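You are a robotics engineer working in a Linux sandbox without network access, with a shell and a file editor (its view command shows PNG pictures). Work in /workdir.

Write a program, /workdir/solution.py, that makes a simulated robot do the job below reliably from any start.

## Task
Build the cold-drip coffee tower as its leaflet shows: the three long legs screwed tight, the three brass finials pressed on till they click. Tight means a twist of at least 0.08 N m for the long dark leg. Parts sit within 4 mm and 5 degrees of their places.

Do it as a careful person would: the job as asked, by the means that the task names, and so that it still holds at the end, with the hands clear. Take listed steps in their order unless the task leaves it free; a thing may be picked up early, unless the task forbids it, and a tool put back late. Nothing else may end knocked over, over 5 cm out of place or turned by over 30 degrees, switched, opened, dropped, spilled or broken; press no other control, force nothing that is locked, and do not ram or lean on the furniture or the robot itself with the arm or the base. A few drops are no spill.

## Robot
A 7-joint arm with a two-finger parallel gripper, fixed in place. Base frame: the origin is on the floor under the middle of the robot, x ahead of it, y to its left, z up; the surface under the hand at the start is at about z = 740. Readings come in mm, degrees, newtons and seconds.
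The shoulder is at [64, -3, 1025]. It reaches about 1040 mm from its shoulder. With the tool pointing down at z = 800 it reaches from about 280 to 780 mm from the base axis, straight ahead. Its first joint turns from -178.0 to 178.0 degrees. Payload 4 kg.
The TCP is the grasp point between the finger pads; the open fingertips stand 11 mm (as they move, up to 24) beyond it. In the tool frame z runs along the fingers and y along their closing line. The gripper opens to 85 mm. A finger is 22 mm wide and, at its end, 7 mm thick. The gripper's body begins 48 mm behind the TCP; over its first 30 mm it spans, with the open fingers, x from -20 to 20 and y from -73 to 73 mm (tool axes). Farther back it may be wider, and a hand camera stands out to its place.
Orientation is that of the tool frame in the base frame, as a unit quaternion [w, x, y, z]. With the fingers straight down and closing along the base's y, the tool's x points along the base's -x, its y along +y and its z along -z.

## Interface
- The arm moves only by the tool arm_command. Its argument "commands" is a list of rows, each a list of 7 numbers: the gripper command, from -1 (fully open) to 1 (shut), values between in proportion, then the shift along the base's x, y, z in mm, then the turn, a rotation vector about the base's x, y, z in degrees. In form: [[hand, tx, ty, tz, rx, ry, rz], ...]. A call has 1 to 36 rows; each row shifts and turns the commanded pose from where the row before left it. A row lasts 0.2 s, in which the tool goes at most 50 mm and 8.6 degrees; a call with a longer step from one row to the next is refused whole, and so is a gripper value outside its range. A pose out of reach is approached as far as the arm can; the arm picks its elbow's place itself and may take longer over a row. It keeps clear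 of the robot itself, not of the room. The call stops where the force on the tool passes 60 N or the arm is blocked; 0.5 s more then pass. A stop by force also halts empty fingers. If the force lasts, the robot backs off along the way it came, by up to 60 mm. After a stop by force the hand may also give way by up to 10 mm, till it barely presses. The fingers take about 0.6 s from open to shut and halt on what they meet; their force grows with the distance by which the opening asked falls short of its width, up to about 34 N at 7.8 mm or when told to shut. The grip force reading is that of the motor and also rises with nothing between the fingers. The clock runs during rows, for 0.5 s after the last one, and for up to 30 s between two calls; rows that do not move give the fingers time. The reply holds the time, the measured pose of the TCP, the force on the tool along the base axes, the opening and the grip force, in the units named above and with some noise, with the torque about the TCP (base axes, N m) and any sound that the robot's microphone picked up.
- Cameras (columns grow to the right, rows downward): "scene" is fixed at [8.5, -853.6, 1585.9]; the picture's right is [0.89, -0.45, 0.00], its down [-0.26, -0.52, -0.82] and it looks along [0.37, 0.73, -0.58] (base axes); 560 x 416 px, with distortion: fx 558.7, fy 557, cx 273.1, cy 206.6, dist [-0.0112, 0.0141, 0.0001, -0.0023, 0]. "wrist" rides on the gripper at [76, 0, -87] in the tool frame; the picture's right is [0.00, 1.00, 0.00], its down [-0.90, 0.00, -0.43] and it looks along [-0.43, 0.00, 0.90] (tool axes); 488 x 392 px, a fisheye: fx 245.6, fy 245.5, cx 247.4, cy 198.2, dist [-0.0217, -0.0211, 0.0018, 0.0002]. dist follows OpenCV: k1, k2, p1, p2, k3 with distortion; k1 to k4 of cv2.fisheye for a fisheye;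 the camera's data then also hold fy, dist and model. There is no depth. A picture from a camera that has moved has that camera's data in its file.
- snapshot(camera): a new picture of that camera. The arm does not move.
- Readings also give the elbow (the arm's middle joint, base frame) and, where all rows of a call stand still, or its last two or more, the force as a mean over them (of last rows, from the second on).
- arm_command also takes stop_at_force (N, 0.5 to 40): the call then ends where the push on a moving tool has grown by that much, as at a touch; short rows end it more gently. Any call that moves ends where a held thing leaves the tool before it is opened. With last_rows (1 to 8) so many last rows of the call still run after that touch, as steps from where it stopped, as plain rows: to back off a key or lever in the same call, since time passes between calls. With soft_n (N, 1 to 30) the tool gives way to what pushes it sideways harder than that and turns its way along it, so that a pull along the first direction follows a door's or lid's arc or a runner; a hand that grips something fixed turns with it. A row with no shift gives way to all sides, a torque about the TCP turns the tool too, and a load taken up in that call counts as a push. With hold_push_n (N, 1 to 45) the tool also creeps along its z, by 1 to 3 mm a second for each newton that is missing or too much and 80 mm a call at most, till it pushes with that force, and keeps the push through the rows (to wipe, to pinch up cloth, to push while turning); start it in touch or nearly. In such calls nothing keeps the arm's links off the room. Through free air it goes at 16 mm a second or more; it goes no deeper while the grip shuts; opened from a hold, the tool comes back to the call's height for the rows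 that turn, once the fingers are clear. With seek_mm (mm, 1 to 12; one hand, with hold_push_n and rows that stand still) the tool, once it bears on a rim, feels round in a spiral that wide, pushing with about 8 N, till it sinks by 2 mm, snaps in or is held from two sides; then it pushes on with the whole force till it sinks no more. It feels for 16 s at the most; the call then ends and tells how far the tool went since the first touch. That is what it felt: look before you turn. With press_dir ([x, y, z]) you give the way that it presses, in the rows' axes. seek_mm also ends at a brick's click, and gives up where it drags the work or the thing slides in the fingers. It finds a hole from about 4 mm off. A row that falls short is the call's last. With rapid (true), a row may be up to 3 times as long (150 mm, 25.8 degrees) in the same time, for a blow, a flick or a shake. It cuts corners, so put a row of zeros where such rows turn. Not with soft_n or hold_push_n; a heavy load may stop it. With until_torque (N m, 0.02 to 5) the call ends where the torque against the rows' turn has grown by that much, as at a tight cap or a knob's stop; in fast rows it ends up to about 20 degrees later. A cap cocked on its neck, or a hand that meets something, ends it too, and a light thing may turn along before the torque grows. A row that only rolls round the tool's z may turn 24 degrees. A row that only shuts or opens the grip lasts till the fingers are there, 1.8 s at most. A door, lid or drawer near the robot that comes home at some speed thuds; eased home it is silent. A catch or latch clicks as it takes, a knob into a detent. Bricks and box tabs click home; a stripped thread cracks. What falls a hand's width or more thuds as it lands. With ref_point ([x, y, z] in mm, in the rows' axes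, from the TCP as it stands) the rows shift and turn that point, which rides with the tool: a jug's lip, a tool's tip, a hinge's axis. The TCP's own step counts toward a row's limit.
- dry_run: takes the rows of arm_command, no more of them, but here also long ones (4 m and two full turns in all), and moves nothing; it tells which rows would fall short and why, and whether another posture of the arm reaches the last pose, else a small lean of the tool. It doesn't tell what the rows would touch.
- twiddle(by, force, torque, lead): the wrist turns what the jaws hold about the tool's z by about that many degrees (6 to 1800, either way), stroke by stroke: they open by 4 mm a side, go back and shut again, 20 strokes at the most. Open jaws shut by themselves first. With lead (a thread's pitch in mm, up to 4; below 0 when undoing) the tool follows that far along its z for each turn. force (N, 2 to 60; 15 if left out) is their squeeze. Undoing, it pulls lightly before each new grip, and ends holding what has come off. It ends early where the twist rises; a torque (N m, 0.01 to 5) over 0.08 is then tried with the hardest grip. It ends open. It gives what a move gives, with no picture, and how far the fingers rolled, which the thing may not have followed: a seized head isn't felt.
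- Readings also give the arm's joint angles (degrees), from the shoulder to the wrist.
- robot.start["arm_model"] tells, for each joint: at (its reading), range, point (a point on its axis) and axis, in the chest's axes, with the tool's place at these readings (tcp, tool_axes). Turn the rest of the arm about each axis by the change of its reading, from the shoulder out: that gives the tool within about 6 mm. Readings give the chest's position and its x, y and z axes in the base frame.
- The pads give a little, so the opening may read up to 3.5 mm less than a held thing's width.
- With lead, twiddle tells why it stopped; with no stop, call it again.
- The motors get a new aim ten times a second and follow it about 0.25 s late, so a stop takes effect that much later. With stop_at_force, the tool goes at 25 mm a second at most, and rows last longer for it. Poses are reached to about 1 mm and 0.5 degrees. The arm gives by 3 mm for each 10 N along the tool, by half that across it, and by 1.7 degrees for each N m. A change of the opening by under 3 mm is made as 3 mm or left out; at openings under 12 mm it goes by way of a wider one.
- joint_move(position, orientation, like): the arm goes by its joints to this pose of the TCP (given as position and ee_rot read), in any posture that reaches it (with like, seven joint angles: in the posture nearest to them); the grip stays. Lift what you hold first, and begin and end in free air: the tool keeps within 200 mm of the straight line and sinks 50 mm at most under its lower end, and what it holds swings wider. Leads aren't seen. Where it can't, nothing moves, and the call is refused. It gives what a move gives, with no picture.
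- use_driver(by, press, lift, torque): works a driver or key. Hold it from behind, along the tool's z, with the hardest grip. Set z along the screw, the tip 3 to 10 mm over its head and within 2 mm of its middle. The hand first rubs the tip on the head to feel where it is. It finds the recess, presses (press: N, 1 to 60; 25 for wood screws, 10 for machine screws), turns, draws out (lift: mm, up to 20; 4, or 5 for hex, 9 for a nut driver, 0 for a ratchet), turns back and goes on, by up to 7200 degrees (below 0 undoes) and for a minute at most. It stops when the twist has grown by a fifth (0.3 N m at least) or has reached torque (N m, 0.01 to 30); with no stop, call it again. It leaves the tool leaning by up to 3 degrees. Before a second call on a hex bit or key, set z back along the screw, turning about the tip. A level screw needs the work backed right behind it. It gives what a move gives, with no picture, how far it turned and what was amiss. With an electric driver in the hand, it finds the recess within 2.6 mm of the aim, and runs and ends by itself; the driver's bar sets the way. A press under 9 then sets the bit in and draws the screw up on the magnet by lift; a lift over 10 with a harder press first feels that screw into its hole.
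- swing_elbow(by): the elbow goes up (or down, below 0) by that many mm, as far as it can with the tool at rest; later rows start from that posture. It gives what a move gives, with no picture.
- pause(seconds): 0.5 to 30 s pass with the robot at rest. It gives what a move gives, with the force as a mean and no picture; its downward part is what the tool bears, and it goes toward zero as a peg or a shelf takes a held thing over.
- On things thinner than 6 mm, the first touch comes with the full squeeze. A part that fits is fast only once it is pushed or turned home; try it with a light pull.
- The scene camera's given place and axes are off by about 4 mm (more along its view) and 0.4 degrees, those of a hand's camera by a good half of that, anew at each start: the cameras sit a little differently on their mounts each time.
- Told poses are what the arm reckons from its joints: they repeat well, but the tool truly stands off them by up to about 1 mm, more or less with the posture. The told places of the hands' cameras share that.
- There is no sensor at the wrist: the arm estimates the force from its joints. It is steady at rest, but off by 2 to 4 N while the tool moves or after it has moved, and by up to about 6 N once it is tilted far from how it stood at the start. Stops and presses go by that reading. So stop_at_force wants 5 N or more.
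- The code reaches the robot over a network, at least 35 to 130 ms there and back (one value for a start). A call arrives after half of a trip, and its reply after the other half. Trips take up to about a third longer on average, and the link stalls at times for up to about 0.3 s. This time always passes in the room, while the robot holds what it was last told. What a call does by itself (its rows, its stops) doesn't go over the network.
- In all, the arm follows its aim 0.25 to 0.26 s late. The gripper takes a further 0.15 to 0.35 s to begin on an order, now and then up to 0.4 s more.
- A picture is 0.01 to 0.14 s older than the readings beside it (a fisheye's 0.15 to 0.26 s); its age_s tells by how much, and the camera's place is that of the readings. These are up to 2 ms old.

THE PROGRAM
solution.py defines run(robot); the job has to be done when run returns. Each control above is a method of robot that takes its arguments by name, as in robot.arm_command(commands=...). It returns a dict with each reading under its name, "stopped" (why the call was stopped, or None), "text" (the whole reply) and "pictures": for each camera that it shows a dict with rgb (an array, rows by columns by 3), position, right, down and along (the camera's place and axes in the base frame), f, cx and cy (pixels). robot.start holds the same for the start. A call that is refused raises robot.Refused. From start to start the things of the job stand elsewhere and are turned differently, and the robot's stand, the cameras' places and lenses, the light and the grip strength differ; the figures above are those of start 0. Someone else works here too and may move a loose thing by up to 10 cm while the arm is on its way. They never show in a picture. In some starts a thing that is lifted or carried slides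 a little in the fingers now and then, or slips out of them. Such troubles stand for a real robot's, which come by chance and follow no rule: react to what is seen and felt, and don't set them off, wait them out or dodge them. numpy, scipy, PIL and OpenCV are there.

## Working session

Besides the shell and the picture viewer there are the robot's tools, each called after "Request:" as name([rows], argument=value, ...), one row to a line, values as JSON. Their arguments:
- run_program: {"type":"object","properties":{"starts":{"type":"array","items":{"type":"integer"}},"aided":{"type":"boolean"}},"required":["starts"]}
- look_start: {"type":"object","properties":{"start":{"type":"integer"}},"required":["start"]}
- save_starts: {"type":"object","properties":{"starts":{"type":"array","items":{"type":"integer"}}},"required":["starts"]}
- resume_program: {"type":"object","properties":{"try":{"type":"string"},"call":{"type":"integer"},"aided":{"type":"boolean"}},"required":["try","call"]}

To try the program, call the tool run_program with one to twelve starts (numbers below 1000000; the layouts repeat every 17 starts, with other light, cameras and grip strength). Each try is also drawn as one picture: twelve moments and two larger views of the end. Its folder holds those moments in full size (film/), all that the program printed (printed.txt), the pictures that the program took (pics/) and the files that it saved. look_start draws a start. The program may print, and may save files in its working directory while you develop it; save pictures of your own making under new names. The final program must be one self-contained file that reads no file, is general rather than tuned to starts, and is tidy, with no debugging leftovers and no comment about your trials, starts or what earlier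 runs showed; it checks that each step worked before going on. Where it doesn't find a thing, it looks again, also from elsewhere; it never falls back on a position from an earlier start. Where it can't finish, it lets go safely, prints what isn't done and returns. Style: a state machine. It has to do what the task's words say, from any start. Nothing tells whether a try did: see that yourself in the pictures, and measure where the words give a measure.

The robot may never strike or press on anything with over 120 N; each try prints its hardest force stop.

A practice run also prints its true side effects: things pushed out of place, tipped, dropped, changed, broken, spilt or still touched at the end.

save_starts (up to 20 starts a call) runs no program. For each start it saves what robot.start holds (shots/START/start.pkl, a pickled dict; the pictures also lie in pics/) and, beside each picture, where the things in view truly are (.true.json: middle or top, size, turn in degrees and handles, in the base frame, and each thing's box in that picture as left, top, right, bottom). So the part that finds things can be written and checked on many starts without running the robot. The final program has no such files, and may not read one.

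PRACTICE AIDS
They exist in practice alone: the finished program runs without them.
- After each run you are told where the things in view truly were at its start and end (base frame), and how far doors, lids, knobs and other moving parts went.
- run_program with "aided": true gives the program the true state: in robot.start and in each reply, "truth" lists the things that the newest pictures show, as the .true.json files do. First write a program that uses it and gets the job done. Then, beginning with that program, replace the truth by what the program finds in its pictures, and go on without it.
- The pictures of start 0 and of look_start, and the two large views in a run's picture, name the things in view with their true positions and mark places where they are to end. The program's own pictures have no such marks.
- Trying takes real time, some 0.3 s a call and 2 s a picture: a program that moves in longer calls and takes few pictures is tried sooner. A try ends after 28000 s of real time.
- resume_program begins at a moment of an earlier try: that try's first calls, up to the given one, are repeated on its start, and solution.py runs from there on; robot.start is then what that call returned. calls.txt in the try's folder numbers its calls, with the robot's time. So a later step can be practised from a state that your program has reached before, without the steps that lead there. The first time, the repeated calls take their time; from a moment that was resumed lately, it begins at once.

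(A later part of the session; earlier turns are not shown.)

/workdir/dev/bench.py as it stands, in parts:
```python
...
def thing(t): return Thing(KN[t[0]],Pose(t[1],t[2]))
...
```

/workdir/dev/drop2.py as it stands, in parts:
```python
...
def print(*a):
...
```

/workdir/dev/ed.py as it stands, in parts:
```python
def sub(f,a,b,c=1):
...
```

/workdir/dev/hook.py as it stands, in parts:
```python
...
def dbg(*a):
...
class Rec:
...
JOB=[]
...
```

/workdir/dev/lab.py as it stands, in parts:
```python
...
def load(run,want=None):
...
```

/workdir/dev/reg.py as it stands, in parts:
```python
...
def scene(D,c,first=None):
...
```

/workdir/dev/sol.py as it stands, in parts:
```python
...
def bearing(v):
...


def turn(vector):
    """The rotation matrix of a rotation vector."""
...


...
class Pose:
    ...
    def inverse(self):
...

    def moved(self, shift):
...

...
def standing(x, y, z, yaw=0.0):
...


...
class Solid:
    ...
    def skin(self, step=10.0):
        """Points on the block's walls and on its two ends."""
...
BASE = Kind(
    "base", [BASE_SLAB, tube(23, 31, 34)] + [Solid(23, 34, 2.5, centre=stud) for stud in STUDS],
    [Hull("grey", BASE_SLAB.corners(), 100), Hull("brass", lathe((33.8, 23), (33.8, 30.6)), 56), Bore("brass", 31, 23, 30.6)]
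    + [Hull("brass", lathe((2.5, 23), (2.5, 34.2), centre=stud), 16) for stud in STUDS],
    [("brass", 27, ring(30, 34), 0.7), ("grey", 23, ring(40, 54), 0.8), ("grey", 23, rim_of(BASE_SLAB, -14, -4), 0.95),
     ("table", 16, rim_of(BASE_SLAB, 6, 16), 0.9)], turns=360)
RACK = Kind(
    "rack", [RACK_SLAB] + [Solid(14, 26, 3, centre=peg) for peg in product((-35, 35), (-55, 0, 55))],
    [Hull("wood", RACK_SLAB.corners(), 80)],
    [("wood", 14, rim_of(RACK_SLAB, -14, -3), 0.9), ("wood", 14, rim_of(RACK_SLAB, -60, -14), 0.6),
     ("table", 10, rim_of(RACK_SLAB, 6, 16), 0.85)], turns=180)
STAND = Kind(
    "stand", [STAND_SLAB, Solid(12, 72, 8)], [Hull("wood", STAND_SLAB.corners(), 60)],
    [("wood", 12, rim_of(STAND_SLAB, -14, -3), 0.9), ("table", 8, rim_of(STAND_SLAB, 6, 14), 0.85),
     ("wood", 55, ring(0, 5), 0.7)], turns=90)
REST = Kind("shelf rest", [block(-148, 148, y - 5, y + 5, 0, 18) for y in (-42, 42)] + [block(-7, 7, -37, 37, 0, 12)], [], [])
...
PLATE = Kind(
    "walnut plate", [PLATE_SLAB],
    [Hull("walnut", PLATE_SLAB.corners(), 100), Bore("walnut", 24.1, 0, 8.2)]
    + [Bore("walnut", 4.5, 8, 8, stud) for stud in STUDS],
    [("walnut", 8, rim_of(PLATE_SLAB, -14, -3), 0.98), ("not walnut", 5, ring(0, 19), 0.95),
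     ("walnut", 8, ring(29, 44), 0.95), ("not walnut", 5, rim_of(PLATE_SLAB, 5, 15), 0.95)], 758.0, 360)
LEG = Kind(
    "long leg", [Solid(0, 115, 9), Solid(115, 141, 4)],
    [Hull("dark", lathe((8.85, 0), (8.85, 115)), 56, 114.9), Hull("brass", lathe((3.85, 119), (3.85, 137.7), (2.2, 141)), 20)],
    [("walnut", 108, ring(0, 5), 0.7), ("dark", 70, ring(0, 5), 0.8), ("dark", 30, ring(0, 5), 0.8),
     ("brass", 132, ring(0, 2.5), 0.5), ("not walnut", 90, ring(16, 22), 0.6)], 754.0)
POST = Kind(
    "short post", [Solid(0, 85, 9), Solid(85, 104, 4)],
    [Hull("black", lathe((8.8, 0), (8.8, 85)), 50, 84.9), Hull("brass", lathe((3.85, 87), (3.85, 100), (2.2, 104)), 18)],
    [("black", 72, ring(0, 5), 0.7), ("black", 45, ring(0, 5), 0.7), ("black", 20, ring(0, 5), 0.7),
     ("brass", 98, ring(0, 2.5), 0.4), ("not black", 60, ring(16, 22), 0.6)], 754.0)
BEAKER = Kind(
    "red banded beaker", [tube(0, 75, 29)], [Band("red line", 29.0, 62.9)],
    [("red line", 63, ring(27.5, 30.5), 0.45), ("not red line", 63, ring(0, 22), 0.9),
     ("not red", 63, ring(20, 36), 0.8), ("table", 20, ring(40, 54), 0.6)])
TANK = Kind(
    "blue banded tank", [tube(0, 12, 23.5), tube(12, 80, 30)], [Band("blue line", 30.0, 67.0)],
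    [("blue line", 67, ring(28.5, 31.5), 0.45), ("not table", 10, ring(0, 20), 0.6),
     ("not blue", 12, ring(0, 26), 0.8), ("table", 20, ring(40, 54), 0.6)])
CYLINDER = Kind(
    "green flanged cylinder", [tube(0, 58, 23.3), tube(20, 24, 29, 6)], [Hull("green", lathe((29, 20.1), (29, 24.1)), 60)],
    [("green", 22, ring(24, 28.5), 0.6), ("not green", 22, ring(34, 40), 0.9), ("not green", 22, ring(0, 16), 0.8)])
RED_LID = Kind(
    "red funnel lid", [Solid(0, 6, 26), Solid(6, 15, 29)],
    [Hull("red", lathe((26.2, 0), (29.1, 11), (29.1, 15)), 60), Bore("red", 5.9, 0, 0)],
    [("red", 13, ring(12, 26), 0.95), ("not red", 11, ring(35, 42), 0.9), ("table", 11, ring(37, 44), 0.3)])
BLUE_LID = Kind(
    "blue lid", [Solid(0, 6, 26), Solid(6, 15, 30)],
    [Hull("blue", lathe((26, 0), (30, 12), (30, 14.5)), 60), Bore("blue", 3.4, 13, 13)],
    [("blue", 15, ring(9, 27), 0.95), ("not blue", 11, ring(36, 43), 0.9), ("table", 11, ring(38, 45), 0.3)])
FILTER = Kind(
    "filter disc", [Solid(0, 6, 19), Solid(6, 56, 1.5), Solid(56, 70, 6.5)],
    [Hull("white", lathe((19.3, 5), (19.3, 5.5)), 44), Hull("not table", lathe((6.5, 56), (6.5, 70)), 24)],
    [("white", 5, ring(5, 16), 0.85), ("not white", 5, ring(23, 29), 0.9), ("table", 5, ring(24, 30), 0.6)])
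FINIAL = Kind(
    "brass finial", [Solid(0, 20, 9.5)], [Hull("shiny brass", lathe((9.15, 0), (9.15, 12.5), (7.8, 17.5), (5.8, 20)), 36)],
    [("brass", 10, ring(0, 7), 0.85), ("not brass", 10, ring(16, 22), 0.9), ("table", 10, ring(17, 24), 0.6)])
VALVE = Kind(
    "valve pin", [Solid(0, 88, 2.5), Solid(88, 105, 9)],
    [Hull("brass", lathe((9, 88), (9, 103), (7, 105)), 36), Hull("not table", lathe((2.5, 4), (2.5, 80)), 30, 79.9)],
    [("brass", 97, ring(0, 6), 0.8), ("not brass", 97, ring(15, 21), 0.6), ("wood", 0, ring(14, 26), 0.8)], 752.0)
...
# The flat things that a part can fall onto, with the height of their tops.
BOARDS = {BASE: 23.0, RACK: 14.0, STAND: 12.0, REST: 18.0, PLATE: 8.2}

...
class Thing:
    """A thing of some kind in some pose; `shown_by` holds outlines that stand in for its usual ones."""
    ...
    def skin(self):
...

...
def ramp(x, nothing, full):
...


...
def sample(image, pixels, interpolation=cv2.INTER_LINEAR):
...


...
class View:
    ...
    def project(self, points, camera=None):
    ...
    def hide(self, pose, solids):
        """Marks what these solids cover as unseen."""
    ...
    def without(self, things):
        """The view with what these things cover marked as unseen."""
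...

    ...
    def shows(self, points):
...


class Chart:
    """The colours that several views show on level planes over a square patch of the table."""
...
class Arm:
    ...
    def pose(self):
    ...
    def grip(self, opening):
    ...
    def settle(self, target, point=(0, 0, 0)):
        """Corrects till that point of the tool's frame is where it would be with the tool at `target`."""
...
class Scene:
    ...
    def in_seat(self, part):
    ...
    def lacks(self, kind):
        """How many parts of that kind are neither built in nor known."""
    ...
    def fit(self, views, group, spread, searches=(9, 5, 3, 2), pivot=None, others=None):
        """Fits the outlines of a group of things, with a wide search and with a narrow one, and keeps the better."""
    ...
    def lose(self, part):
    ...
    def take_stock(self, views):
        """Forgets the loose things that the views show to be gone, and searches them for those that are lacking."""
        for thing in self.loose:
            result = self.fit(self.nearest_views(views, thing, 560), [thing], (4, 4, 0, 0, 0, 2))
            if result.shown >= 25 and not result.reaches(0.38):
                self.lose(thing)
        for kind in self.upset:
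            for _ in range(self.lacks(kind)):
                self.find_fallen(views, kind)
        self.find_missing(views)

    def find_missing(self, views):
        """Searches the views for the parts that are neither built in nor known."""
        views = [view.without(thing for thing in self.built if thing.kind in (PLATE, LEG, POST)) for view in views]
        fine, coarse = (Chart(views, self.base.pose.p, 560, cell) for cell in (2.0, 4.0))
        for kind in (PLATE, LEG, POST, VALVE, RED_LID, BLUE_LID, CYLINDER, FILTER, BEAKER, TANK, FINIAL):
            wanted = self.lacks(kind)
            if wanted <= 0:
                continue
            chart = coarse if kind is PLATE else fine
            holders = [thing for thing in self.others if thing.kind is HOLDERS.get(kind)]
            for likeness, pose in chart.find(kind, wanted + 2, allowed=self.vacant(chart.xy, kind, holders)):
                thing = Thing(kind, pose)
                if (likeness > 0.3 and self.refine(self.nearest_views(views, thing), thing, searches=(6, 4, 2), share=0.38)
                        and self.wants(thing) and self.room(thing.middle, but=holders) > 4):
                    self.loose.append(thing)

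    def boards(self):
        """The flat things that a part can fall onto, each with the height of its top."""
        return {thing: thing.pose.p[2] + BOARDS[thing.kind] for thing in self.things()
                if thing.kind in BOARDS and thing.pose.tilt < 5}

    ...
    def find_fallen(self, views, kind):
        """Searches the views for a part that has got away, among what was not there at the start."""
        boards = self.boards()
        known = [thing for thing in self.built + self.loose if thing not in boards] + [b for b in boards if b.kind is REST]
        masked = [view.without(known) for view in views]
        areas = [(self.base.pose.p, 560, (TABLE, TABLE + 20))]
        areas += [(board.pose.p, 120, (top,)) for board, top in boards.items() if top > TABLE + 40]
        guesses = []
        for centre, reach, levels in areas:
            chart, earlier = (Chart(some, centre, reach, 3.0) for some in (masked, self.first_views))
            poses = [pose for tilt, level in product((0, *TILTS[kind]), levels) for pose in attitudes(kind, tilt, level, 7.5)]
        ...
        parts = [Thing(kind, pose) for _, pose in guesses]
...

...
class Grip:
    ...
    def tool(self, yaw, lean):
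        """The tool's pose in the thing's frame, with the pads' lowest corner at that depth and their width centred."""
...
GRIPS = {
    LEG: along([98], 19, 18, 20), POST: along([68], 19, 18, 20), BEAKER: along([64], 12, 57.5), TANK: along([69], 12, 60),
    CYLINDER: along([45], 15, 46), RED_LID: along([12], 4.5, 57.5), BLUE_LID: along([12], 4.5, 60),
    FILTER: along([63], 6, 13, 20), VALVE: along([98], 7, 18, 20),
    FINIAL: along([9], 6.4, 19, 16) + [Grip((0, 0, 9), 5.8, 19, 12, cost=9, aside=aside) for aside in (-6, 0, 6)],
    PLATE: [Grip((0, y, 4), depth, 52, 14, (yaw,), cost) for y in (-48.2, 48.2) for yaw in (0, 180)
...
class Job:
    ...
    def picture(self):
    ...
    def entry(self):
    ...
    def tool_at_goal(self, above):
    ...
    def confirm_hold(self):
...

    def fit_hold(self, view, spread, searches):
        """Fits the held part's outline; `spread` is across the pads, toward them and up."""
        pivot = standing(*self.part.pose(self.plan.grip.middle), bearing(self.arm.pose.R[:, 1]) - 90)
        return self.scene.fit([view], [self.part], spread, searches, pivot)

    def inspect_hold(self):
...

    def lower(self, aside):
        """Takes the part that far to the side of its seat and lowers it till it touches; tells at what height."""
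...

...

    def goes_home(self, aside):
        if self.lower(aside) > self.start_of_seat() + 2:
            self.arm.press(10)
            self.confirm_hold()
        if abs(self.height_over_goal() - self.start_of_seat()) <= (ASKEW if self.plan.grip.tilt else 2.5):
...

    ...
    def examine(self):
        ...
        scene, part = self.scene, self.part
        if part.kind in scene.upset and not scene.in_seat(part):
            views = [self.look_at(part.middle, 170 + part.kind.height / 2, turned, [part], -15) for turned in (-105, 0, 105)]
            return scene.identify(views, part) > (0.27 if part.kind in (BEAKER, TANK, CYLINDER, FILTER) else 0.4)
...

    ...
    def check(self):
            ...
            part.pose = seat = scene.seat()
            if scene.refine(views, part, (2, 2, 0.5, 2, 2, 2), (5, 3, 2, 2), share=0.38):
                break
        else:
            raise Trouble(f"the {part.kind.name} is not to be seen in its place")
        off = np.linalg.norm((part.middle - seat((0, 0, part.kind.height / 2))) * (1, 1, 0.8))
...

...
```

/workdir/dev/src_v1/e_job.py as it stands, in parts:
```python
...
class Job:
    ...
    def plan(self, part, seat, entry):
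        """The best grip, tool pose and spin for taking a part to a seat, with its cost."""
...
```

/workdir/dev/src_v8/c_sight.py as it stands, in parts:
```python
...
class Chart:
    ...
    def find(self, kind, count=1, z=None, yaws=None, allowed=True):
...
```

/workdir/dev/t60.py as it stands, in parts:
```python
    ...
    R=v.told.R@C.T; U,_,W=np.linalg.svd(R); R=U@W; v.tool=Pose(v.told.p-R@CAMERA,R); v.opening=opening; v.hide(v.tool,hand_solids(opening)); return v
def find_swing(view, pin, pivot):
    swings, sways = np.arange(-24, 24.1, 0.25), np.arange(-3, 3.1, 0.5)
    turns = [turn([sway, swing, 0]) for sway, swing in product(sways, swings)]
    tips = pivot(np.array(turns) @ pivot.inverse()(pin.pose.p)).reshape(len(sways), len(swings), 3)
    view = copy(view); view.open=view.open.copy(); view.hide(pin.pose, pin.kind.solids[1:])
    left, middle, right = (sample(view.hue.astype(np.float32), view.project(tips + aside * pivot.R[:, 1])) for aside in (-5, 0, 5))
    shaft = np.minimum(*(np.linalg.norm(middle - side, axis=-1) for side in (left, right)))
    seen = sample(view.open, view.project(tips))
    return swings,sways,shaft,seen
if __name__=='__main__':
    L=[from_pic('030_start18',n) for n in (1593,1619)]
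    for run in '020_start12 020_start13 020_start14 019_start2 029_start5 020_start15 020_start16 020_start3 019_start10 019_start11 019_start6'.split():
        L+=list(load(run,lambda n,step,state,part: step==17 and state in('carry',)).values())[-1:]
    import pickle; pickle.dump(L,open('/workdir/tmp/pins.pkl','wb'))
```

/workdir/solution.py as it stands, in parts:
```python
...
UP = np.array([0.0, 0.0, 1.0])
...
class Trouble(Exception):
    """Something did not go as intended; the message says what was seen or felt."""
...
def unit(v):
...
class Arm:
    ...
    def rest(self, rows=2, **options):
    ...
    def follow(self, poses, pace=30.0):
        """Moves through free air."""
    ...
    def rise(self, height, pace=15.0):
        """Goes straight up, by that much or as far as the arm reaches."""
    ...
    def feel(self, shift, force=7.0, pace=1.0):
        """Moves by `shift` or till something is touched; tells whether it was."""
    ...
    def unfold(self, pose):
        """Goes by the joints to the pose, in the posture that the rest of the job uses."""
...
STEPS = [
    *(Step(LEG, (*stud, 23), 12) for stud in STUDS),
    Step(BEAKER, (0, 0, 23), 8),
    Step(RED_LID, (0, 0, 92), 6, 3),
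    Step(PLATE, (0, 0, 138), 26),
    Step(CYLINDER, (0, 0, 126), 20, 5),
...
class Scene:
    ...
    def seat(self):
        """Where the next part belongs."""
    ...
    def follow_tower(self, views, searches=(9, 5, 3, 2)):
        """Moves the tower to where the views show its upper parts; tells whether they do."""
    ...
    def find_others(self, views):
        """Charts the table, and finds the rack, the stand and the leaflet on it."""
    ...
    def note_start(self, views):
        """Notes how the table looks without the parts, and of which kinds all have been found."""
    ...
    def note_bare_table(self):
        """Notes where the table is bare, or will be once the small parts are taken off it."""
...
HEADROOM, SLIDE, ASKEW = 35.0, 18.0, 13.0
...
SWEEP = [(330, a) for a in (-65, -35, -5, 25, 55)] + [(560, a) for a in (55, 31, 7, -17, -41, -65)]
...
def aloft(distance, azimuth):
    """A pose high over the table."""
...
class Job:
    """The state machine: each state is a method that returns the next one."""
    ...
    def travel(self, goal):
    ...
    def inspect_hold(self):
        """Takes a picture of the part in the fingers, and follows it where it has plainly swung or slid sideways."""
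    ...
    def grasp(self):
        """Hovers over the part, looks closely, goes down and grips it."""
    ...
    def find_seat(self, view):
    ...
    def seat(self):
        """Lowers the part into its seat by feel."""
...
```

```bash
cd /workdir/dev; cat > /tmp/e.py <<'E'
from ed import *
sub('b_shapes.py','''BOARDS = {BASE: 23.0, RACK: 14.0, STAND: 12.0, REST: 18.0, PLATE: 8.2}''',
 '''BOARDS = {BASE: 23.0, RACK: 14.0, STAND: 12.0, REST: 18.0, PLATE: 8.2, BLUE_LID: 15.0}''')
s=open('/workdir/src/c_sight.py').read()
s+='''

def find_swing(view, pin, pivot):
    """The turn about the pivot that takes the valve pin's tip to where the view shows its shaft to end.

    A shaft that does not show is taken to be behind the pin's head.
    """
    sways, swings = np.arange(-4, 4.1, 0.25), np.arange(-30, 45, 0.25)
    turns = turn([(sway, swing, 0) for sway, swing in product(sways, swings + 1)])
    tips = pivot(turns @ pivot.inverse()(pin.pose.p)).reshape(len(sways), len(swings), 3)
    left, middle, right = (sample(view.hue.astype(np.float32), view.project(tips + aside * pivot.R[:, 1])) for aside in (-5, 0, 5))
    contrast = np.sqrt(((middle - left) * (middle - right)).sum(-1).clip(0))
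    view = view.without([])
    view.hide(pin.pose, pin.kind.solids[1:])
    first = np.flatnonzero(~view.shows(tips[len(sways) // 2])).max(initial=0)
    run = np.cumsum(ramp(contrast[:, first:].max(0), 0.08, 0.2) - 0.5)
    if run.max() < 1.5:
        return np.array([0, min(swings[first] - 1, 0), 0])
    end = first + run.argmax()
    return np.array([sways[contrast[:, max(end - 12, first):end].mean(1).argmax()], swings[end], 0])
'''
open('/workdir/src/c_sight.py','w').write(s)
sub('e_scene.py','''        for kind in self.upset:
            for _ in range(self.lacks(kind)):''','''        self.find_missing(views, [VALVE])
        for kind in self.upset:
            for _ in range(self.lacks(kind)):''')
sub('e_scene.py','''    def find_missing(self, views):
        """Searches the views for the parts that are neither built in nor known."""''',
'''    def find_missing(self, views, kinds=(PLATE, LEG, POST, VALVE, RED_LID, BLUE_LID, CYLINDER, FILTER, BEAKER, TANK, FINIAL)):
        """Searches the views for upright parts that are neither built in nor known."""''')
sub('e_scene.py','''        for kind in (PLATE, LEG, POST, VALVE, RED_LID, BLUE_LID, CYLINDER, FILTER, BEAKER, TANK, FINIAL):
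''','''        for kind in kinds:
''')
sub('e_scene.py','''                if thing.kind in BOARDS and thing.pose.tilt < 5}''','''                if thing.kind in BOARDS and thing.pose.tilt < 5 and (thing.kind is not BLUE_LID or thing in self.built)}''')
sub('e_scene.py','''        masked = [view.without(known) for view in views]
''','')
sub('e_scene.py','''            chart, earlier = (Chart(some''','''            masked = [view.without(thing for thing in known if thing.skin[:, 2].max() > levels[0]) for view in views]
            chart, earlier = (Chart(some''')
sub('g_job.py','''    def fit_hold(self, view, spread, searches):
        """Fits the held part's outline; `spread` is across the pads, toward them and up."""
        pivot = standing(*self.part.pose(self.plan.grip.middle), bearing(self.arm.pose.R[:, 1]) - 90)
        return self.scene.fit([view], [self.part], spread, searches, pivot)
''','''    def pivot(self):
        """A frame between the pads, with its axes across them, toward them and up."""
        return standing(*self.part.pose(self.plan.grip.middle), bearing(self.arm.pose.R[:, 1]) - 90)

    def fit_hold(self, view, spread, searches):
        return self.scene.fit([view], [self.part], spread, searches, self.pivot())
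''')
sub('g_job.py','''    def lower(self, aside):''','''    def sight_pin(self):
        """Holds the valve pin beside the lid's hole, where its tip shows well, and follows it where it has swung."""
        for _ in range(3):
            self.arm.settle(self.tool_at_goal(self.entry() + 16).moved(14 * self.arm.pose.R[:, 1]), self.hold.p)
            view = self.picture()
            self.confirm_hold()
            pivot = self.pivot()
            swing = find_swing(view, self.part, pivot)
            self.hold = self.arm.pose.inverse() @ Pose(pivot.p, pivot.R @ turn(swing)) @ pivot.inverse() @ self.part.pose
            if np.linalg.norm(swing) < 2:
                return

    def lower(self, aside):''')
sub('g_job.py','''    def goes_home(self, aside):
''','''    def goes_home(self, aside):
        if self.part.kind is VALVE:
            self.sight_pin()
''')
sub('g_job.py','''        if part.kind in scene.upset and not scene.in_seat(part):
            views''','''        if part.kind in scene.upset and not scene.in_seat(part) and not (part.kind is VALVE and part.upright):
            views''')
sub('g_job.py','''(5, 3, 2, 2), share=0.38):
                break
        else:
''','''(5, 3, 2, 2), 0.6 if part.kind is VALVE else 0.38):
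                break
        else:
            if part.kind is VALVE:
                scene.lose(part)
''')
E
PYTHONPATH=. python /tmp/e.py; cat ../src/[a-z]_*.py > sol.py; cat > t63.py <<'E'
from t60 import *
import sol,pickle
L=pickle.load(open('/workdir/tmp/pins.pkl','rb'))
L+=list(load('029_start14',lambda n,step,state,part: step==17 and state in('carry',)).values())[-1:]
for v in L:
    lean=np.degrees(np.arcsin(v.tool.R[2,0])); g=GRIPS[VALVE][0]
    pin=Thing(VALVE,v.tool@g.tool(0,lean).inverse()); pivot=standing(*pin.pose(g.middle),bearing(v.tool.R[:,1])-90)
    t=time.time(); print(v.run,v.n,round(lean),sol.find_swing(v,pin,pivot),round(time.time()-t,2))
E
python t63.py; for r in 029_start5 020_start12 019_start2; do grep -nE '\[17\] prepare|\[16\] accept' ../runs/$r/log.txt | head -3; grep -E '\] -> ' ../runs/$r/log.txt | grep -E '[0-9]+/[0-9]+ \[' | tail -1;  grep -E 'match blue lid . v' ../runs/$r/log.txt | tail -2; done; grep -n -B2 -A3 '^16[0-9][0-9] ' ../runs/029_start5/calls.txt | sed -n '40,50p'
```

```text
030_start18 1593 8 [3.  6.5 0. ] 0.01
030_start18 1619 8 [1.75 7.25 0.  ] 0.01
020_start12 983 15 [0.25 5.75 0.  ] 0.01
020_start13 959 8 [0.25 5.5  0.  ] 0.01
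020_start14 986 8 [0.75 7.75 0.  ] 0.01
019_start2 962 0 [0.  8.5 0. ] 0.01
029_start5 1687 8 [0. 6. 0.] 0.01
020_start15 995 15 [0.   4.75 0.  ] 0.01
020_start16 955 8 [0.5  6.75 0.  ] 0.01
020_start3 992 15 [0.25 4.75 0.  ] 0.01
019_start10 949 15 [0.   5.25 0.  ] 0.01
019_start11 1036 8 [0.   7.25 0.  ] 0.01
019_start6 1032 0 [0.25 8.5  0.  ] 0.01
029_start14 1383 41 [ 0.25 30.5   0.  ] 0.01
745:#1661 t=3232 [16] accept blue lid [ 520.8  184.  1134. ] j 
746:#1661 t=3232 [17] prepare valve pin [ 520.8  184.  1134. ] j 
    match base 1 v 6 [ 2.8 -2.1  0. ] [0.  0.  0.1] 1340/1557 [ 1.4  -0.54 -4.12 -0.13  0.09 -0.18] -> [524.8 195.9 740. ]
    match blue lid 1 v 2 [ 0.7 -1.9 -0. ] [-0.2 -0.   0. ] 140/144 -> [ 526.3  194.8 1037. ]
    match blue lid 1 v 2 [ 0.7 -1.9 -0. ] [-0.2 -0.   0. ] 140/144 -> [ 526.3  194.8 1037. ]
494:#949 t=1943 [16] accept blue lid [ 611.3  168.2 1129.1] j 
495:#949 t=1943 [17] prepare valve pin [ 611.3  168.2 1129.1] j 
    match base 1 v 6 [-1.3  1.4  0. ] [0.  0.  0.2] 1296/1552 [ 0.21  2.46  0.83  0.31  0.17 -0.43] -> [624.7 195.4 740. ]
    match blue lid 1 v 2 [-0.1  0.5  0.1] [ 0.3 -0.2  0. ] 144/144 -> [ 624.1  196.5 1037.1]
    match blue lid 1 v 2 [-0.1  0.5  0.1] [ 0.3 -0.2  0. ] 144/144 -> [ 624.1  196.5 1037.1]
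497:#936 t=1998 [16] accept blue lid [ 468.8  181.9 1134.2] j 
498:#936 t=1998 [17] prepare valve pin [ 468.8  181.9 1134.2] j 
    match base 1 v 6 [0.4 1.2 0. ] [0.  0.  0.1] 1308/1558 [ 1.07 -0.47  0.59 -0.16 -0.   -0.1 ] -> [474.4 195.2 740. ]
    match blue lid 1 v 2 [-0.9  0.4 -0.5] [-0.2  0.5  0. ] 138/144 -> [ 472.8  195.3 1036.5]
    match blue lid 1 v 2 [-0.9  0.4 -0.6] [-0.2  0.5  0. ] 138/144 -> [ 472.7  195.3 1036.5]
1637:1637 3192.8 s arm_command
1638:1638 3192.8 s snapshot
1639:1639 3194.6 s arm_command
1640:1640 3195.5 s arm_command
1641:1641 3196.5 s arm_command
1642:1642 3197.4 s arm_command
1643:1643 3198.4 s arm_command
1644:1644 3199.3 s arm_command
1645:1645 3200.2 s arm_command
1646:1646 3201.2 s arm_command
1647:1647 3208.1 s arm_command
```

```bash
cd /workdir/dev; cat > /tmp/e.py <<'E'
from ed import *
sub('c_sight.py','''    if run.max() < 1.5:
''','''    if run.max() < 1.5 or swings[first] > 3:
''')
E
PYTHONPATH=. python /tmp/e.py; sed -n '1660,1662p' ../runs/029_start5/calls.txt; sed -n '948,950p' ../runs/020_start12/calls.txt; grep -E 'match base|\] survey' ../runs/029_start5/log.txt | tail -3; grep -E 'match base' ../runs/020_start12/log.txt | tail -2
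cat > pin_tail.py <<'E'


# ---- the valve pin alone, from a moment just before it
KNOWN={526:((526.0,195.0),(1.4,-0.54,-4.12,-0.13,0.09,-0.18)),624:((624.3,196.0),(0.21,2.46,0.83,0.31,0.17,-0.43))}
CASES=[7,-7,'stand',3,'lid',-4,12]
_sw=find_swing
def find_swing(view,pin,pivot):
    r=_sw(view,pin,pivot); dbg('    swing',r,'#',JOB[0].robot.n); return r
_prep=Job.prepare
def prepare(s):
    r=_prep(s)
    if s.case and not isinstance(s.case,str) and s.plan and s.part.upright:
        m=np.array(s.plan.grip.middle,float); y=s.plan.tool.R[:,1]
        s.undo=Pose(m,turn(y*s.case))@Pose(-m); s.plan.tool=s.undo@s.plan.tool
    return r
Job.prepare=prepare
_carry=Job.carry
def carry(s):
    case,s.case=s.case,None
    if case=='stand':
        s.arm.rise(25,4.0); s.arm.grip(40); s.arm.rest(4); s.arm.rise(40); raise Trouble('dropped into the stand')
    if case=='lid':
        s.arm.rise(20,4.0); s.travel(s.tool_at_goal(s.entry()+HEADROOM)); s.find_seat(s.inspect_hold())
        x=unit(s.arm.pose.R[:,0]*(1,1,0))
        m=np.array(s.plan.grip.middle,float)
        p=s.tool_at_goal(s.entry()+1).moved(-14*x+9*s.arm.pose.R[:,1]); s.arm.settle(p.moved(10*UP)); s.arm.feel(-14*UP)
        s.arm.follow([s.arm.pose.moved(-6*x-3*UP)],2.0)
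        s.arm.follow([Pose(s.tool_at_goal(3).p+9*s.arm.pose.R[:,1]-8*x,s.arm.pose.R)],4.0)
        s.arm.heard=''; return s.release
    if case: s.hold=s.hold@s.undo; s.confirm_hold()
    return _carry(s)
Job.carry=carry
def run(robot):
    job=Job(Rec(robot)); JOB.append(job); sc=job.scene; job.case=None
    xy,mount=min(KNOWN.values(),key=lambda k:abs(k[0][0]-job.arm.pose.p[0])); job.mount_error=np.array(mount)
    job.arm.asked=job.arm.opening; job.arm.rise(30)
    job.arm.unfold(aloft(*SWEEP[0]).moved(20*UP)); V=[]
    for place in SWEEP:
        job.arm.follow([aloft(*place)],45); V.append(job.picture())
    l,p=Chart(V,xy,60,3.0).find(PLATE,z=971.)[0]; sc.base=Thing(BASE,standing(*xy,740,p.yaw))
    for st in STEPS[:17]: sc.built.append(Thing(st.kind,sc.seat()))
    dbg('tower',l,p.p,p.yaw,sc.follow_tower(V,(14,9,5,3,2)))
    sc.find_others(V); sc.find_missing(V); sc.note_bare_table(); sc.note_start(V); job.views=V
    job.finish=lambda:None
    home=sc.loose[0].pose
    for case in CASES:
        dbg('=========== CASE',case); job.case=case; job.survey0=job.survey
        if len(sc.built)==18:
            part=sc.built.pop(); sc.loose.append(part); sc.upset={}; sc.ghosts=[]; part.pose=sc.seat()
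            if case=='stand':
                job.part=part; job.case=None; job.prepare(); job.grasp(); job.arm.rise(110,4.0)
                job.shelf=home; job.travel(job.tool_at_goal(100)); job.arm.settle(job.tool_at_goal(64),job.hold.p); job.arm.feel(-30*UP)
                job.shelf=None; job.case='stand'
        state=job.carry if job.hold else job.choose
        while state:
            try: state=state()
            except (Trouble,job.robot.Refused) as t:
                print('trouble',t); job.troubles+=1; state=job.recover if job.troubles<=6 else None
        if len(sc.built)<18: break
E
cat hook.py pin_tail.py > pin.py; ./build.sh pin; python -c "import ast;ast.parse(open('/workdir/solution.py').read())"
```

```text
1660 3231.6 s arm_command
1661 3231.6 s snapshot
1662 3233.7 s arm_command
948 1942.6 s arm_command
949 1942.6 s snapshot
950 1945.9 s arm_command
    match base 1 v 2 [1.5 0.  0. ] [0.  0.  0.8] 335/467 -> [526.1 196.2 740. ]
#941 t=1926 [10] survey short post [ 357.4  276.  1015.4] j 
#1014 t=2035 [10] survey short post [ 360.4  278.  1014.9] j 
    match base 1 v 2 [ 0.8 -0.5  0. ] [0.  0.  0.1] 328/469 -> [625.  195.2 740. ]
    match base 1 v 2 [ 0.8 -0.5  0. ] [0. 0. 0.] 334/469 -> [625.  195.3 740. ]
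```

Request:
resume_program(try="029_start5", call=1661, aided=true)

```text
start 5: the program ran to its end; ended at 4238 s after 619 calls; force stops 0; side effects: tower valve is still touched; picture: runs/031_start5/film.png
truly, at the start (base frame, mm): walnut plate middle [378.0, 504.0, 762.0], turned -86.0 degrees; walnut plate middle [548.0, 515.0, 762.0], turned -86.0 degrees; short black post middle [513.0, 13.0, 806.0], turned -91.0 degrees; short black post middle [512.0, -42.0, 806.0], turned -91.0 degrees; short black post middle [510.0, -97.0, 806.0], turned -91.0 degrees; red banded beaker middle [503.0, 360.0, 777.0], turned 71.0 degrees; red funnel lid middle [350.0, 118.0, 747.0], turned 116.0 degrees; green flanged cylinder middle [399.0, 209.0, 769.0], turned 8.0 degrees; stalked filter disc middle [596.0, -169.0, 775.0], turned -166.0 degrees; blue banded tank middle [409.0, 356.0, 780.0], turned 162.0 degrees; blue tank lid middle [425.0, -150.0, 747.0], turned -87.0 degrees; valve pin middle [413.0, 1.0, 804.0], turned -63.0 degrees; long dark leg middle [582.0, 12.0, 824.0], turned -91.0 degrees; brass finial middle [429.0, 144.0, 750.0], turned -75.0 degrees; long dark leg middle [581.0, -43.0, 824.0], turned -91.0 degrees; brass finial middle [321.0, -139.0, 750.0], turned -115.0 degrees
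truly, at the end (base frame, mm): walnut plate middle [538.0, 196.0, 975.0], turned 91.0 degrees; walnut plate middle [538.0, 196.0, 882.0], turned -90.0 degrees; short black post middle [584.0, 196.0, 938.0], turned -135.0 degrees; short black post middle [492.0, 135.0, 938.0], turned -17.0 degrees; short black post middle [490.0, 255.0, 938.0], turned -46.0 degrees; red banded beaker middle [526.0, 195.0, 800.0], turned 27.0 degrees; green flanged cylinder middle [526.0, 196.0, 895.0], turned -39.0 degrees; stalked filter disc middle [526.0, 197.0, 905.0], turned -136.0 degrees; blue banded tank middle [527.0, 196.0, 1003.0], turned 136.0 degrees; blue tank lid middle [527.0, 197.0, 1045.0], turned -60.0 degrees; valve pin middle [523.0, 188.0, 1103.0], turned -11.0 degrees; long dark leg middle [584.0, 196.0, 834.0], turned -113.0 degrees; brass finial middle [490.0, 255.0, 990.0], turned 14.0 degrees; long dark leg middle [491.0, 135.0, 834.0], turned -15.0 degrees; brass finial middle [492.0, 135.0, 990.0], turned -69.0 degrees; long dark leg middle [490.0, 255.0, 834.0], turned -46.0 degrees
```

```bash
cd /workdir; ls runs/031_start5; cat runs/031_start5/printed.txt | tail; grep -vE 'match (brass|walnut|blue|short|long)' runs/031_start5/log.txt | cut -c1-190 | head -150
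```

```text
calls.txt
film
film.png
log.txt
pics
printed.txt
rec.pkl
solution.py
tower 0.1237378865480423 [530.5 205.5 971. ] 0.0 True
=========== CASE 7
#35 t=3268 [17] prepare valve pin [ 297.7 -507.8 1130.6] j 
    match valve pin 1 v 1 [ 0.1 -0.2  0. ] [0. 0. 0.] 34/43 -> [412.6   1.1 752. ]
    match valve pin 1 v 1 [ 0.1 -0.2  0. ] [0. 0. 0.] 35/43 -> [412.6   1.1 752. ]
    plan grip (0, 0, 98) yaw 0 lean 8 -> [526.  196.  964.5] tilt 0 yaw 15 lean 8 1.5s
#41 t=3288 [17] grasp valve pin [433.1   0.7 983.6] j 
    match valve pin 1 v 1 [ 0.4 -0.3  0. ] [0. 0. 0.] 32/42 -> [413.    0.8 752. ]
    match valve pin 1 v 1 [ 0.3 -0.3  0. ] [0. 0. 0.] 31/42 -> [412.9   0.8 752. ]
    match valve pin 1 v 1 [ 0.7 -0.1  0. ] [0. 0. 0.] 15/22 -> [412.2   1.4 752. ]
    match valve pin 1 v 1 [ 0.7 -0.1  0. ] [0. 0. 0.] 15/22 -> [412.2   1.4 752. ]
#59 t=3309 [17] carry valve pin [408.    1.4 868.4] j [-19  16 -24 133  23  19 -24]
    match valve pin 1 v 1 [ 0.  -0.   1.6] [0. 0. 0.] 26/42 -> [ 526.3  196.3 1088.9]
    match valve pin 1 v 1 [ 0.  -0.   1.6] [0. 0. 0.] 26/42 -> [ 526.3  196.3 1088.9]
    match valve pin 1 v 1 [0.8 0.  0.1] [0.  0.1 0. ] 27/43 -> [ 525.6  196.2 1087.4]
    match valve pin 1 v 1 [0.6 0.  0.1] [-0.  -3.4 -0. ] 31/41 -> [ 520.1  194.6 1087.6]
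#64 t=3321 [17] seat valve pin [ 524.2  195.4 1204.1] j [  4  27 -42  48  22 102 -20]
    swing [ 0.  -6.8  0. ] # 73
    swing [-3.8  2.5  0. ] # 77
    swing [ 3.  -2.5  0. ] # 81
    #90 arm_command {'stop_at_force': 7.0} [521.9, 196.2, 1080.4] F [-0.7, -2.6, -0.7] o 17.9 ["stopped in row 26: touch 
#90 t=3364 [17] release valve pin [ 521.9  196.2 1080.4] j 
#92 t=3366 [17] check valve pin [ 521.9  196.2 1080.5] j 
    match valve pin 1 v 2 [-0.1  0.5  0.1] [-0.4  0.5  0. ] 57/72 -> [525.5 196.2 964.6]
    match valve pin 1 v 2 [-0.1  0.4  0.1] [-0.5  0.4  0. ] 58/72 -> [525.6 196.1 964.6]
    true-est [ 1.  -0.6 -0. ] z [964.0, 1069.0] tilt 0
#100 t=3380 [17] accept valve pin [ 520.6  183.9 1151. ] j 
=========== CASE -7
#100 t=3380 [17] prepare valve pin [ 520.6  183.9 1151. ] j 
    match valve pin 1 v 1 [0.2 0.8 0. ] [0. 0. 0.] 32/36 -> [526.3 196.9 964.5]
    match valve pin 1 v 1 [0.2 0.8 0. ] [0. 0. 0.] 33/36 -> [526.3 196.9 964.5]
    plan grip (0, 0, 98) yaw 15 lean 8 -> [526.1 196.1 964.5] tilt 0 yaw 15 lean 8 1.6s
#105 t=3389 [17] grasp valve pin [ 510.6  189.2 1195.8] j 
    match valve pin 1 v 1 [-0.5 -0.1  0. ] [0. 0. 0.] 35/36 -> [525.8 196.8 964.5]
    match valve pin 1 v 1 [-0.5 -0.1  0. ] [0. 0. 0.] 35/36 -> [525.8 196.8 964.5]
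    match valve pin 1 v 1 [-0.3 -0.1  0. ] [ 0.  0. -0.] 14/15 -> [526.1 196.7 964.5]
    match valve pin 1 v 1 [-0.3 -0.1  0. ] [ 0.  0. -0.] 14/15 -> [526.1 196.7 964.5]
#122 t=3409 [17] carry valve pin [ 525.4  196.4 1081.4] j [27 26  7 66 -3 87 -5]
    match valve pin 1 v 1 [-0.   0.  -1.7] [ 0.  0. -0.] 24/42 -> [ 525.5  196.9 1085.5]
    match valve pin 1 v 1 [-0.   0.  -1.7] [ 0.  0. -0.] 24/41 -> [ 525.5  196.9 1085.5]
    match valve pin 1 v 1 [-0.3  0.  -0.9] [-0.   1.3 -0. ] 27/41 -> [ 527.9  197.6 1086.3]
    match valve pin 1 v 1 [-0.3  0.  -0.9] [-0.   1.2 -0. ] 27/41 -> [ 527.8  197.5 1086.3]
#126 t=3416 [17] seat valve pin [ 523.2  196.1 1203.9] j [ 27  22   7  50  -2 100  -6]
    swing [-0.5  6.5  0. ] # 136
    swing [-2.8  2.5  0. ] # 144
    swing [ 2.5 -2.8  0. ] # 154
    #163 arm_command {'stop_at_force': 7.0} [524.5, 196.8, 1081.6] F [0.1, -0.8, 0.8] o 17.9 ["stopped in row 25: touch 
#163 t=3470 [17] release valve pin [ 524.5  196.8 1081.6] j 
#165 t=3472 [17] check valve pin [ 524.6  196.8 1081.6] j 
    match valve pin 1 v 2 [-0.3  0.2  0.1] [-0.6 -0.1  0. ] 59/72 -> [525.8 196.  964.6]
    match valve pin 1 v 2 [-0.3  0.2  0.1] [-0.6 -0.1  0. ] 59/72 -> [525.8 196.  964.6]
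    true-est [ 0.3 -0.6 -0. ] z [964.0, 1069.0] tilt 0
#173 t=3486 [17] accept valve pin [ 520.4  184.  1151.3] j 
=========== CASE stand
#173 t=3486 [17] prepare valve pin [ 520.4  184.  1151.3] j 
    match valve pin 1 v 1 [-0.3  0.8  0. ] [0. 0. 0.] 35/36 -> [525.7 197.1 964.5]
    match valve pin 1 v 1 [-0.3  0.8  0. ] [0. 0. 0.] 35/36 -> [525.7 197.1 964.5]
    plan grip (0, 0, 98) yaw 15 lean 8 -> [526.  196.3 964.5] tilt 0 yaw 15 lean 8 1.5s
#177 t=3492 [17] grasp valve pin [ 511.3  189.6 1196.3] j 
    match valve pin 1 v 1 [-0.1 -0.   0. ] [0. 0. 0.] 32/36 -> [525.6 197.1 964.5]
    match valve pin 1 v 1 [-0.1 -0.   0. ] [0. 0. 0.] 32/36 -> [525.6 197.1 964.5]
    match valve pin 1 v 1 [-0.2 -0.1  0. ] [0. 0. 0.] 15/15 -> [526.  196.7 964.5]
    match valve pin 1 v 1 [-0.2 -0.1  0. ] [0. 0. 0.] 15/15 -> [526.  196.7 964.5]
>> trouble dropped into the stand
#207 t=3543 [17] recover valve pin [409.7   0.2 966.9] j 
#209 t=3546 [17] search valve pin [ 409.3    0.9 1017.1] j 
    loose 1 missing [] ['rack', 'stand', 'leaflet']
#219 t=3565 [17] prepare valve pin [ 422.6   36.9 1015.2] j 
    match valve pin 1 v 1 [-0.1 -0.6  0. ] [0. 0. 0.] 35/43 -> [415.    1.7 752. ]
    match valve pin 1 v 1 [-0.1 -0.6  0. ] [0. 0. 0.] 35/43 -> [415.    1.7 752. ]
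    plan grip (0, 0, 98) yaw 0 lean 8 -> [526.  196.3 964.5] tilt 0 yaw 15 lean 8 1.6s
#223 t=3572 [17] grasp valve pin [435.4   2.4 983.5] j 
    match valve pin 1 v 1 [-0.1 -0.2  0. ] [0. 0. 0.] 32/42 -> [414.9   1.4 752. ]
    match valve pin 1 v 1 [-0.1 -0.3  0. ] [0. 0. 0.] 32/42 -> [414.9   1.4 752. ]
    match valve pin 1 v 1 [-0.  -0.1  0. ] [0. 0. 0.] 13/23 -> [415.    1.3 752. ]
    match valve pin 1 v 1 [-0.  -0.1  0. ] [0. 0. 0.] 13/23 -> [415.    1.3 752. ]
#246 t=3598 [17] draw_out valve pin [412.4   1.1 868.7] j 
#249 t=3602 [17] carry valve pin [412.2   1.2 888.2] j [  7  14   9 125  -5  33   5]
    match valve pin 1 v 1 [ 0.  0. -1.] [0. 0. 0.] 33/42 -> [ 525.1  195.7 1086.6]
    match valve pin 1 v 1 [ 0.  0. -1.] [0. 0. 0.] 33/42 -> [ 525.1  195.7 1086.6]
    match valve pin 1 v 1 [ 0.6  0.  -1.5] [0.  4.8 0. ] 28/42 -> [ 532.4  197.8 1086.4]
    match valve pin 1 v 1 [ 0.2  0.  -1.5] [ 0.  -1.5  0. ] 35/41 -> [ 522.5  194.9 1086.1]
#254 t=3613 [17] seat valve pin [ 522.9  195.6 1204.3] j [ 26  22   4  50  -1 100  -6]
    swing [ 0.5 -1.   0. ] # 257
    #273 arm_command {'stop_at_force': 7.0} [523.0, 195.6, 1080.9] F [-1.0, -0.7, -1.1] o 17.9 ["stopped in row 26: touch 
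#273 t=3652 [17] release valve pin [ 523.   195.6 1080.9] j 
#275 t=3654 [17] check valve pin [ 523.   195.5 1080.9] j 
    match valve pin 1 v 2 [-0.4  0.4  0.2] [-0.6  0.5  0. ] 59/72 -> [525.2 196.2 964.7]
    match valve pin 1 v 2 [-0.4  0.4  0.2] [-0.5  0.5  0. ] 60/72 -> [525.2 196.3 964.7]
    true-est [ 0.4  0.2 -0. ] z [964.0, 1069.0] tilt 0
#283 t=3668 [17] accept valve pin [ 520.5  181.8 1151.5] j 
=========== CASE 3
#283 t=3668 [17] prepare valve pin [ 520.5  181.8 1151.5] j 
    match valve pin 1 v 1 [-0.2  0.8  0. ] [0. 0. 0.] 36/36 -> [525.8 197.1 964.5]
    match valve pin 1 v 1 [-0.2  0.8  0. ] [0. 0. 0.] 36/36 -> [525.7 197.1 964.5]
    plan grip (0, 0, 98) yaw 30 lean 8 -> [526.  196.3 964.5] tilt 0 yaw 15 lean 8 1.4s
#287 t=3674 [17] grasp valve pin [ 510.7  190.  1196.8] j 
    match valve pin 1 v 1 [0.3 0.1 0. ] [0. 0. 0.] 30/36 -> [526.  197.2 964.5]
    match valve pin 1 v 1 [0.3 0.1 0. ] [0. 0. 0.] 30/36 -> [526.  197.2 964.5]
    match valve pin 1 v 1 [ 0.  -0.1  0. ] [0. 0. 0.] 16/16 -> [525.8 197.5 964.5]
    match valve pin 1 v 1 [ 0.  -0.1  0. ] [0. 0. 0.] 16/16 -> [525.8 197.5 964.5]
#312 t=3701 [17] carry valve pin [ 522.7  195.6 1081.4] j [19 18 -4 79  0 72  8]
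    match valve pin 1 v 1 [-0.   0.   0.7] [0. 0. 0.] 24/42 -> [ 526.2  195.8 1088.5]
    match valve pin 1 v 1 [-0.   0.   0.7] [0. 0. 0.] 24/42 -> [ 526.2  195.8 1088.5]
    match valve pin 1 v 1 [ 0.8  0.  -0.6] [ 0.   2.8 -0. ] 22/41 -> [ 530.   196.8 1087.3]
    match valve pin 1 v 1 [ 0.6  0.  -0.8] [ 0.  -3.6 -0. ] 34/41 -> [ 519.6  193.9 1087.2]
#316 t=3708 [17] seat valve pin [ 523.4  195.7 1204.9] j [ 23  23  -1  49   2 100  -8]
    swing [0.2 0.8 0. ] # 326
    #346 arm_command {'stop_at_force': 7.0} [523.1, 195.9, 1081.5] F [-0.2, -1.0, 0.1] o 17.9 ["stopped in row 24: touch 
#346 t=3756 [17] release valve pin [ 523.1  195.9 1081.5] j 
#348 t=3758 [17] check valve pin [ 522.8  195.  1081.4] j 
    match valve pin 1 v 2 [-0.3 -0.2  0.2] [-0.5  0.5  0. ] 57/72 -> [525.  195.9 964.7]
    match valve pin 1 v 2 [-0.3 -0.1  0.2] [-0.5  0.5  0. ] 57/72 -> [525.  195.9 964.7]
    true-est [ 0.5 -0.4 -0. ] z [964.0, 1069.0] tilt 0
#356 t=3772 [17] accept valve pin [ 521.4  183.2 1151.3] j 
=========== CASE lid
#356 t=3772 [17] prepare valve pin [ 521.4  183.2 1151.3] j 
    match valve pin 1 v 1 [-0.1  0.2  0. ] [0. 0. 0.] 32/36 -> [525.7 196.7 964.5]
    match valve pin 1 v 1 [-0.1  0.1  0. ] [0. 0. 0.] 32/36 -> [525.7 196.7 964.5]
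    plan grip (0, 0, 98) yaw 15 lean 8 -> [525.8 196.5 964.5] tilt 0 yaw 15 lean 8 1.4s
#360 t=3779 [17] grasp valve pin [ 510.9  190.  1196.4] j 
    match valve pin 1 v 1 [0. 0. 0.] [0. 0. 0.] 31/36 -> [525.7 196.7 964.5]
    match valve pin 1 v 1 [0. 0. 0.] [0. 0. 0.] 31/36 -> [525.7 196.7 964.5]
    match valve pin 1 v 1 [-0.2 -0.1  0. ] [ 0.  0. -0.] 14/15 -> [525.9 196.8 964.5]
    match valve pin 1 v 1 [-0.2 -0.1  0. ] [ 0.  0. -0.] 14/15 -> [525.9 196.8 964.5]
    match valve pin 1 v 1 [-0.   0.   0.2] [ 0.  0. -0.] 25/42 -> [ 525.7  196.7 1087.7]
    match valve pin 1 v 1 [-0.   0.   0.2] [ 0.  0. -0.] 25/42 -> [ 525.7  196.7 1087.7]
    match valve pin 1 v 1 [ 0.5 -0.  -0.7] [ 0.   2.3 -0. ] 24/41 -> [ 528.9  197.7 1086.9]
    match valve pin 1 v 1 [ 0.4  0.  -0.6] [ 0.  -0.4 -0. ] 26/42 -> [ 524.6  196.4 1086.9]
>> trouble the arm fell short of its aim
#382 t=3814 [17] recover valve pin [ 518.3  185.  1108.4] j 
>> trouble the arm fell short of its aim
#384 t=3817 [17] recover valve pin [ 517.4  184.7 1175. ] j 
#386 t=3820 [17] carry valve pin [ 517.1  183.7 1263.8] j [ 21  26  -4  32   3 114  -7]
    match valve pin 1 v 1 [  0.   0. -18.] [ 0.  0. -0.] 3/44 -> [ 524.8  197.3 1069.4]
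    match valve pin 1 v 1 [0.  0.  5.4] [ 0.  0. -0.] 5/39 -> [ 524.8  197.3 1092.8]
    match valve pin 1 v 1 [ -0.7   0.  -23.3] [  0.  -15.1   0. ] 8/41 -> [ 501.   190.6 1067.7]
    match valve pin 1 v 1 [0.2 0.  4.6] [ 0.  -0.7 -0. ] 6/39 -> [ 523.5  196.9 1092.1]
#390 t=3824 [17] seat valve pin [ 523.1  196.3 1203.9] j [ 21  23  -4  49   3 101  -9]
    swing [  0.  -15.2   0. ] # 395
    swing [ 0. -2.  0.] # 401
    swing [ 0.  -0.2  0. ] # 410
    #429 arm_command {'stop_at_force': 7.0} [519.4, 195.0, 1107.4] F [-0.7, -1.6, -0.8] o 16.8 ["stopped in row 33: touch 
    #430 arm_command {'hold_push_n': 10} [519.6, 195.2, 1107.2] F [-2.1, -2.6, 9.4] o 16.8 ['mean force: [-2.04, -2.5, 8.35]'] 
#432 t=3883 [17] probe valve pin [ 518.9  195.1 1192.5] j 
    #451 arm_command {'stop_at_force': 7.0} [520.7, 188.2, 1107.5] F [-0.2, -0.5, 0.3] o 16.8 ["stopped in row 33: touch 
>> trouble the seat is not to be felt where it should be
#452 t=3919 [17] recover valve pin [ 520.7  188.2 1107.5] j 
#454 t=3922 [17] carry valve pin [ 520.9  188.3 1205.5] j [ 20   8  -6  74   5  74 -10]
    match valve pin 1 v 1 [0.  0.  3.8] [0. 0. 0.] 18/36 -> [ 526.4  197.5 1091.7]
```

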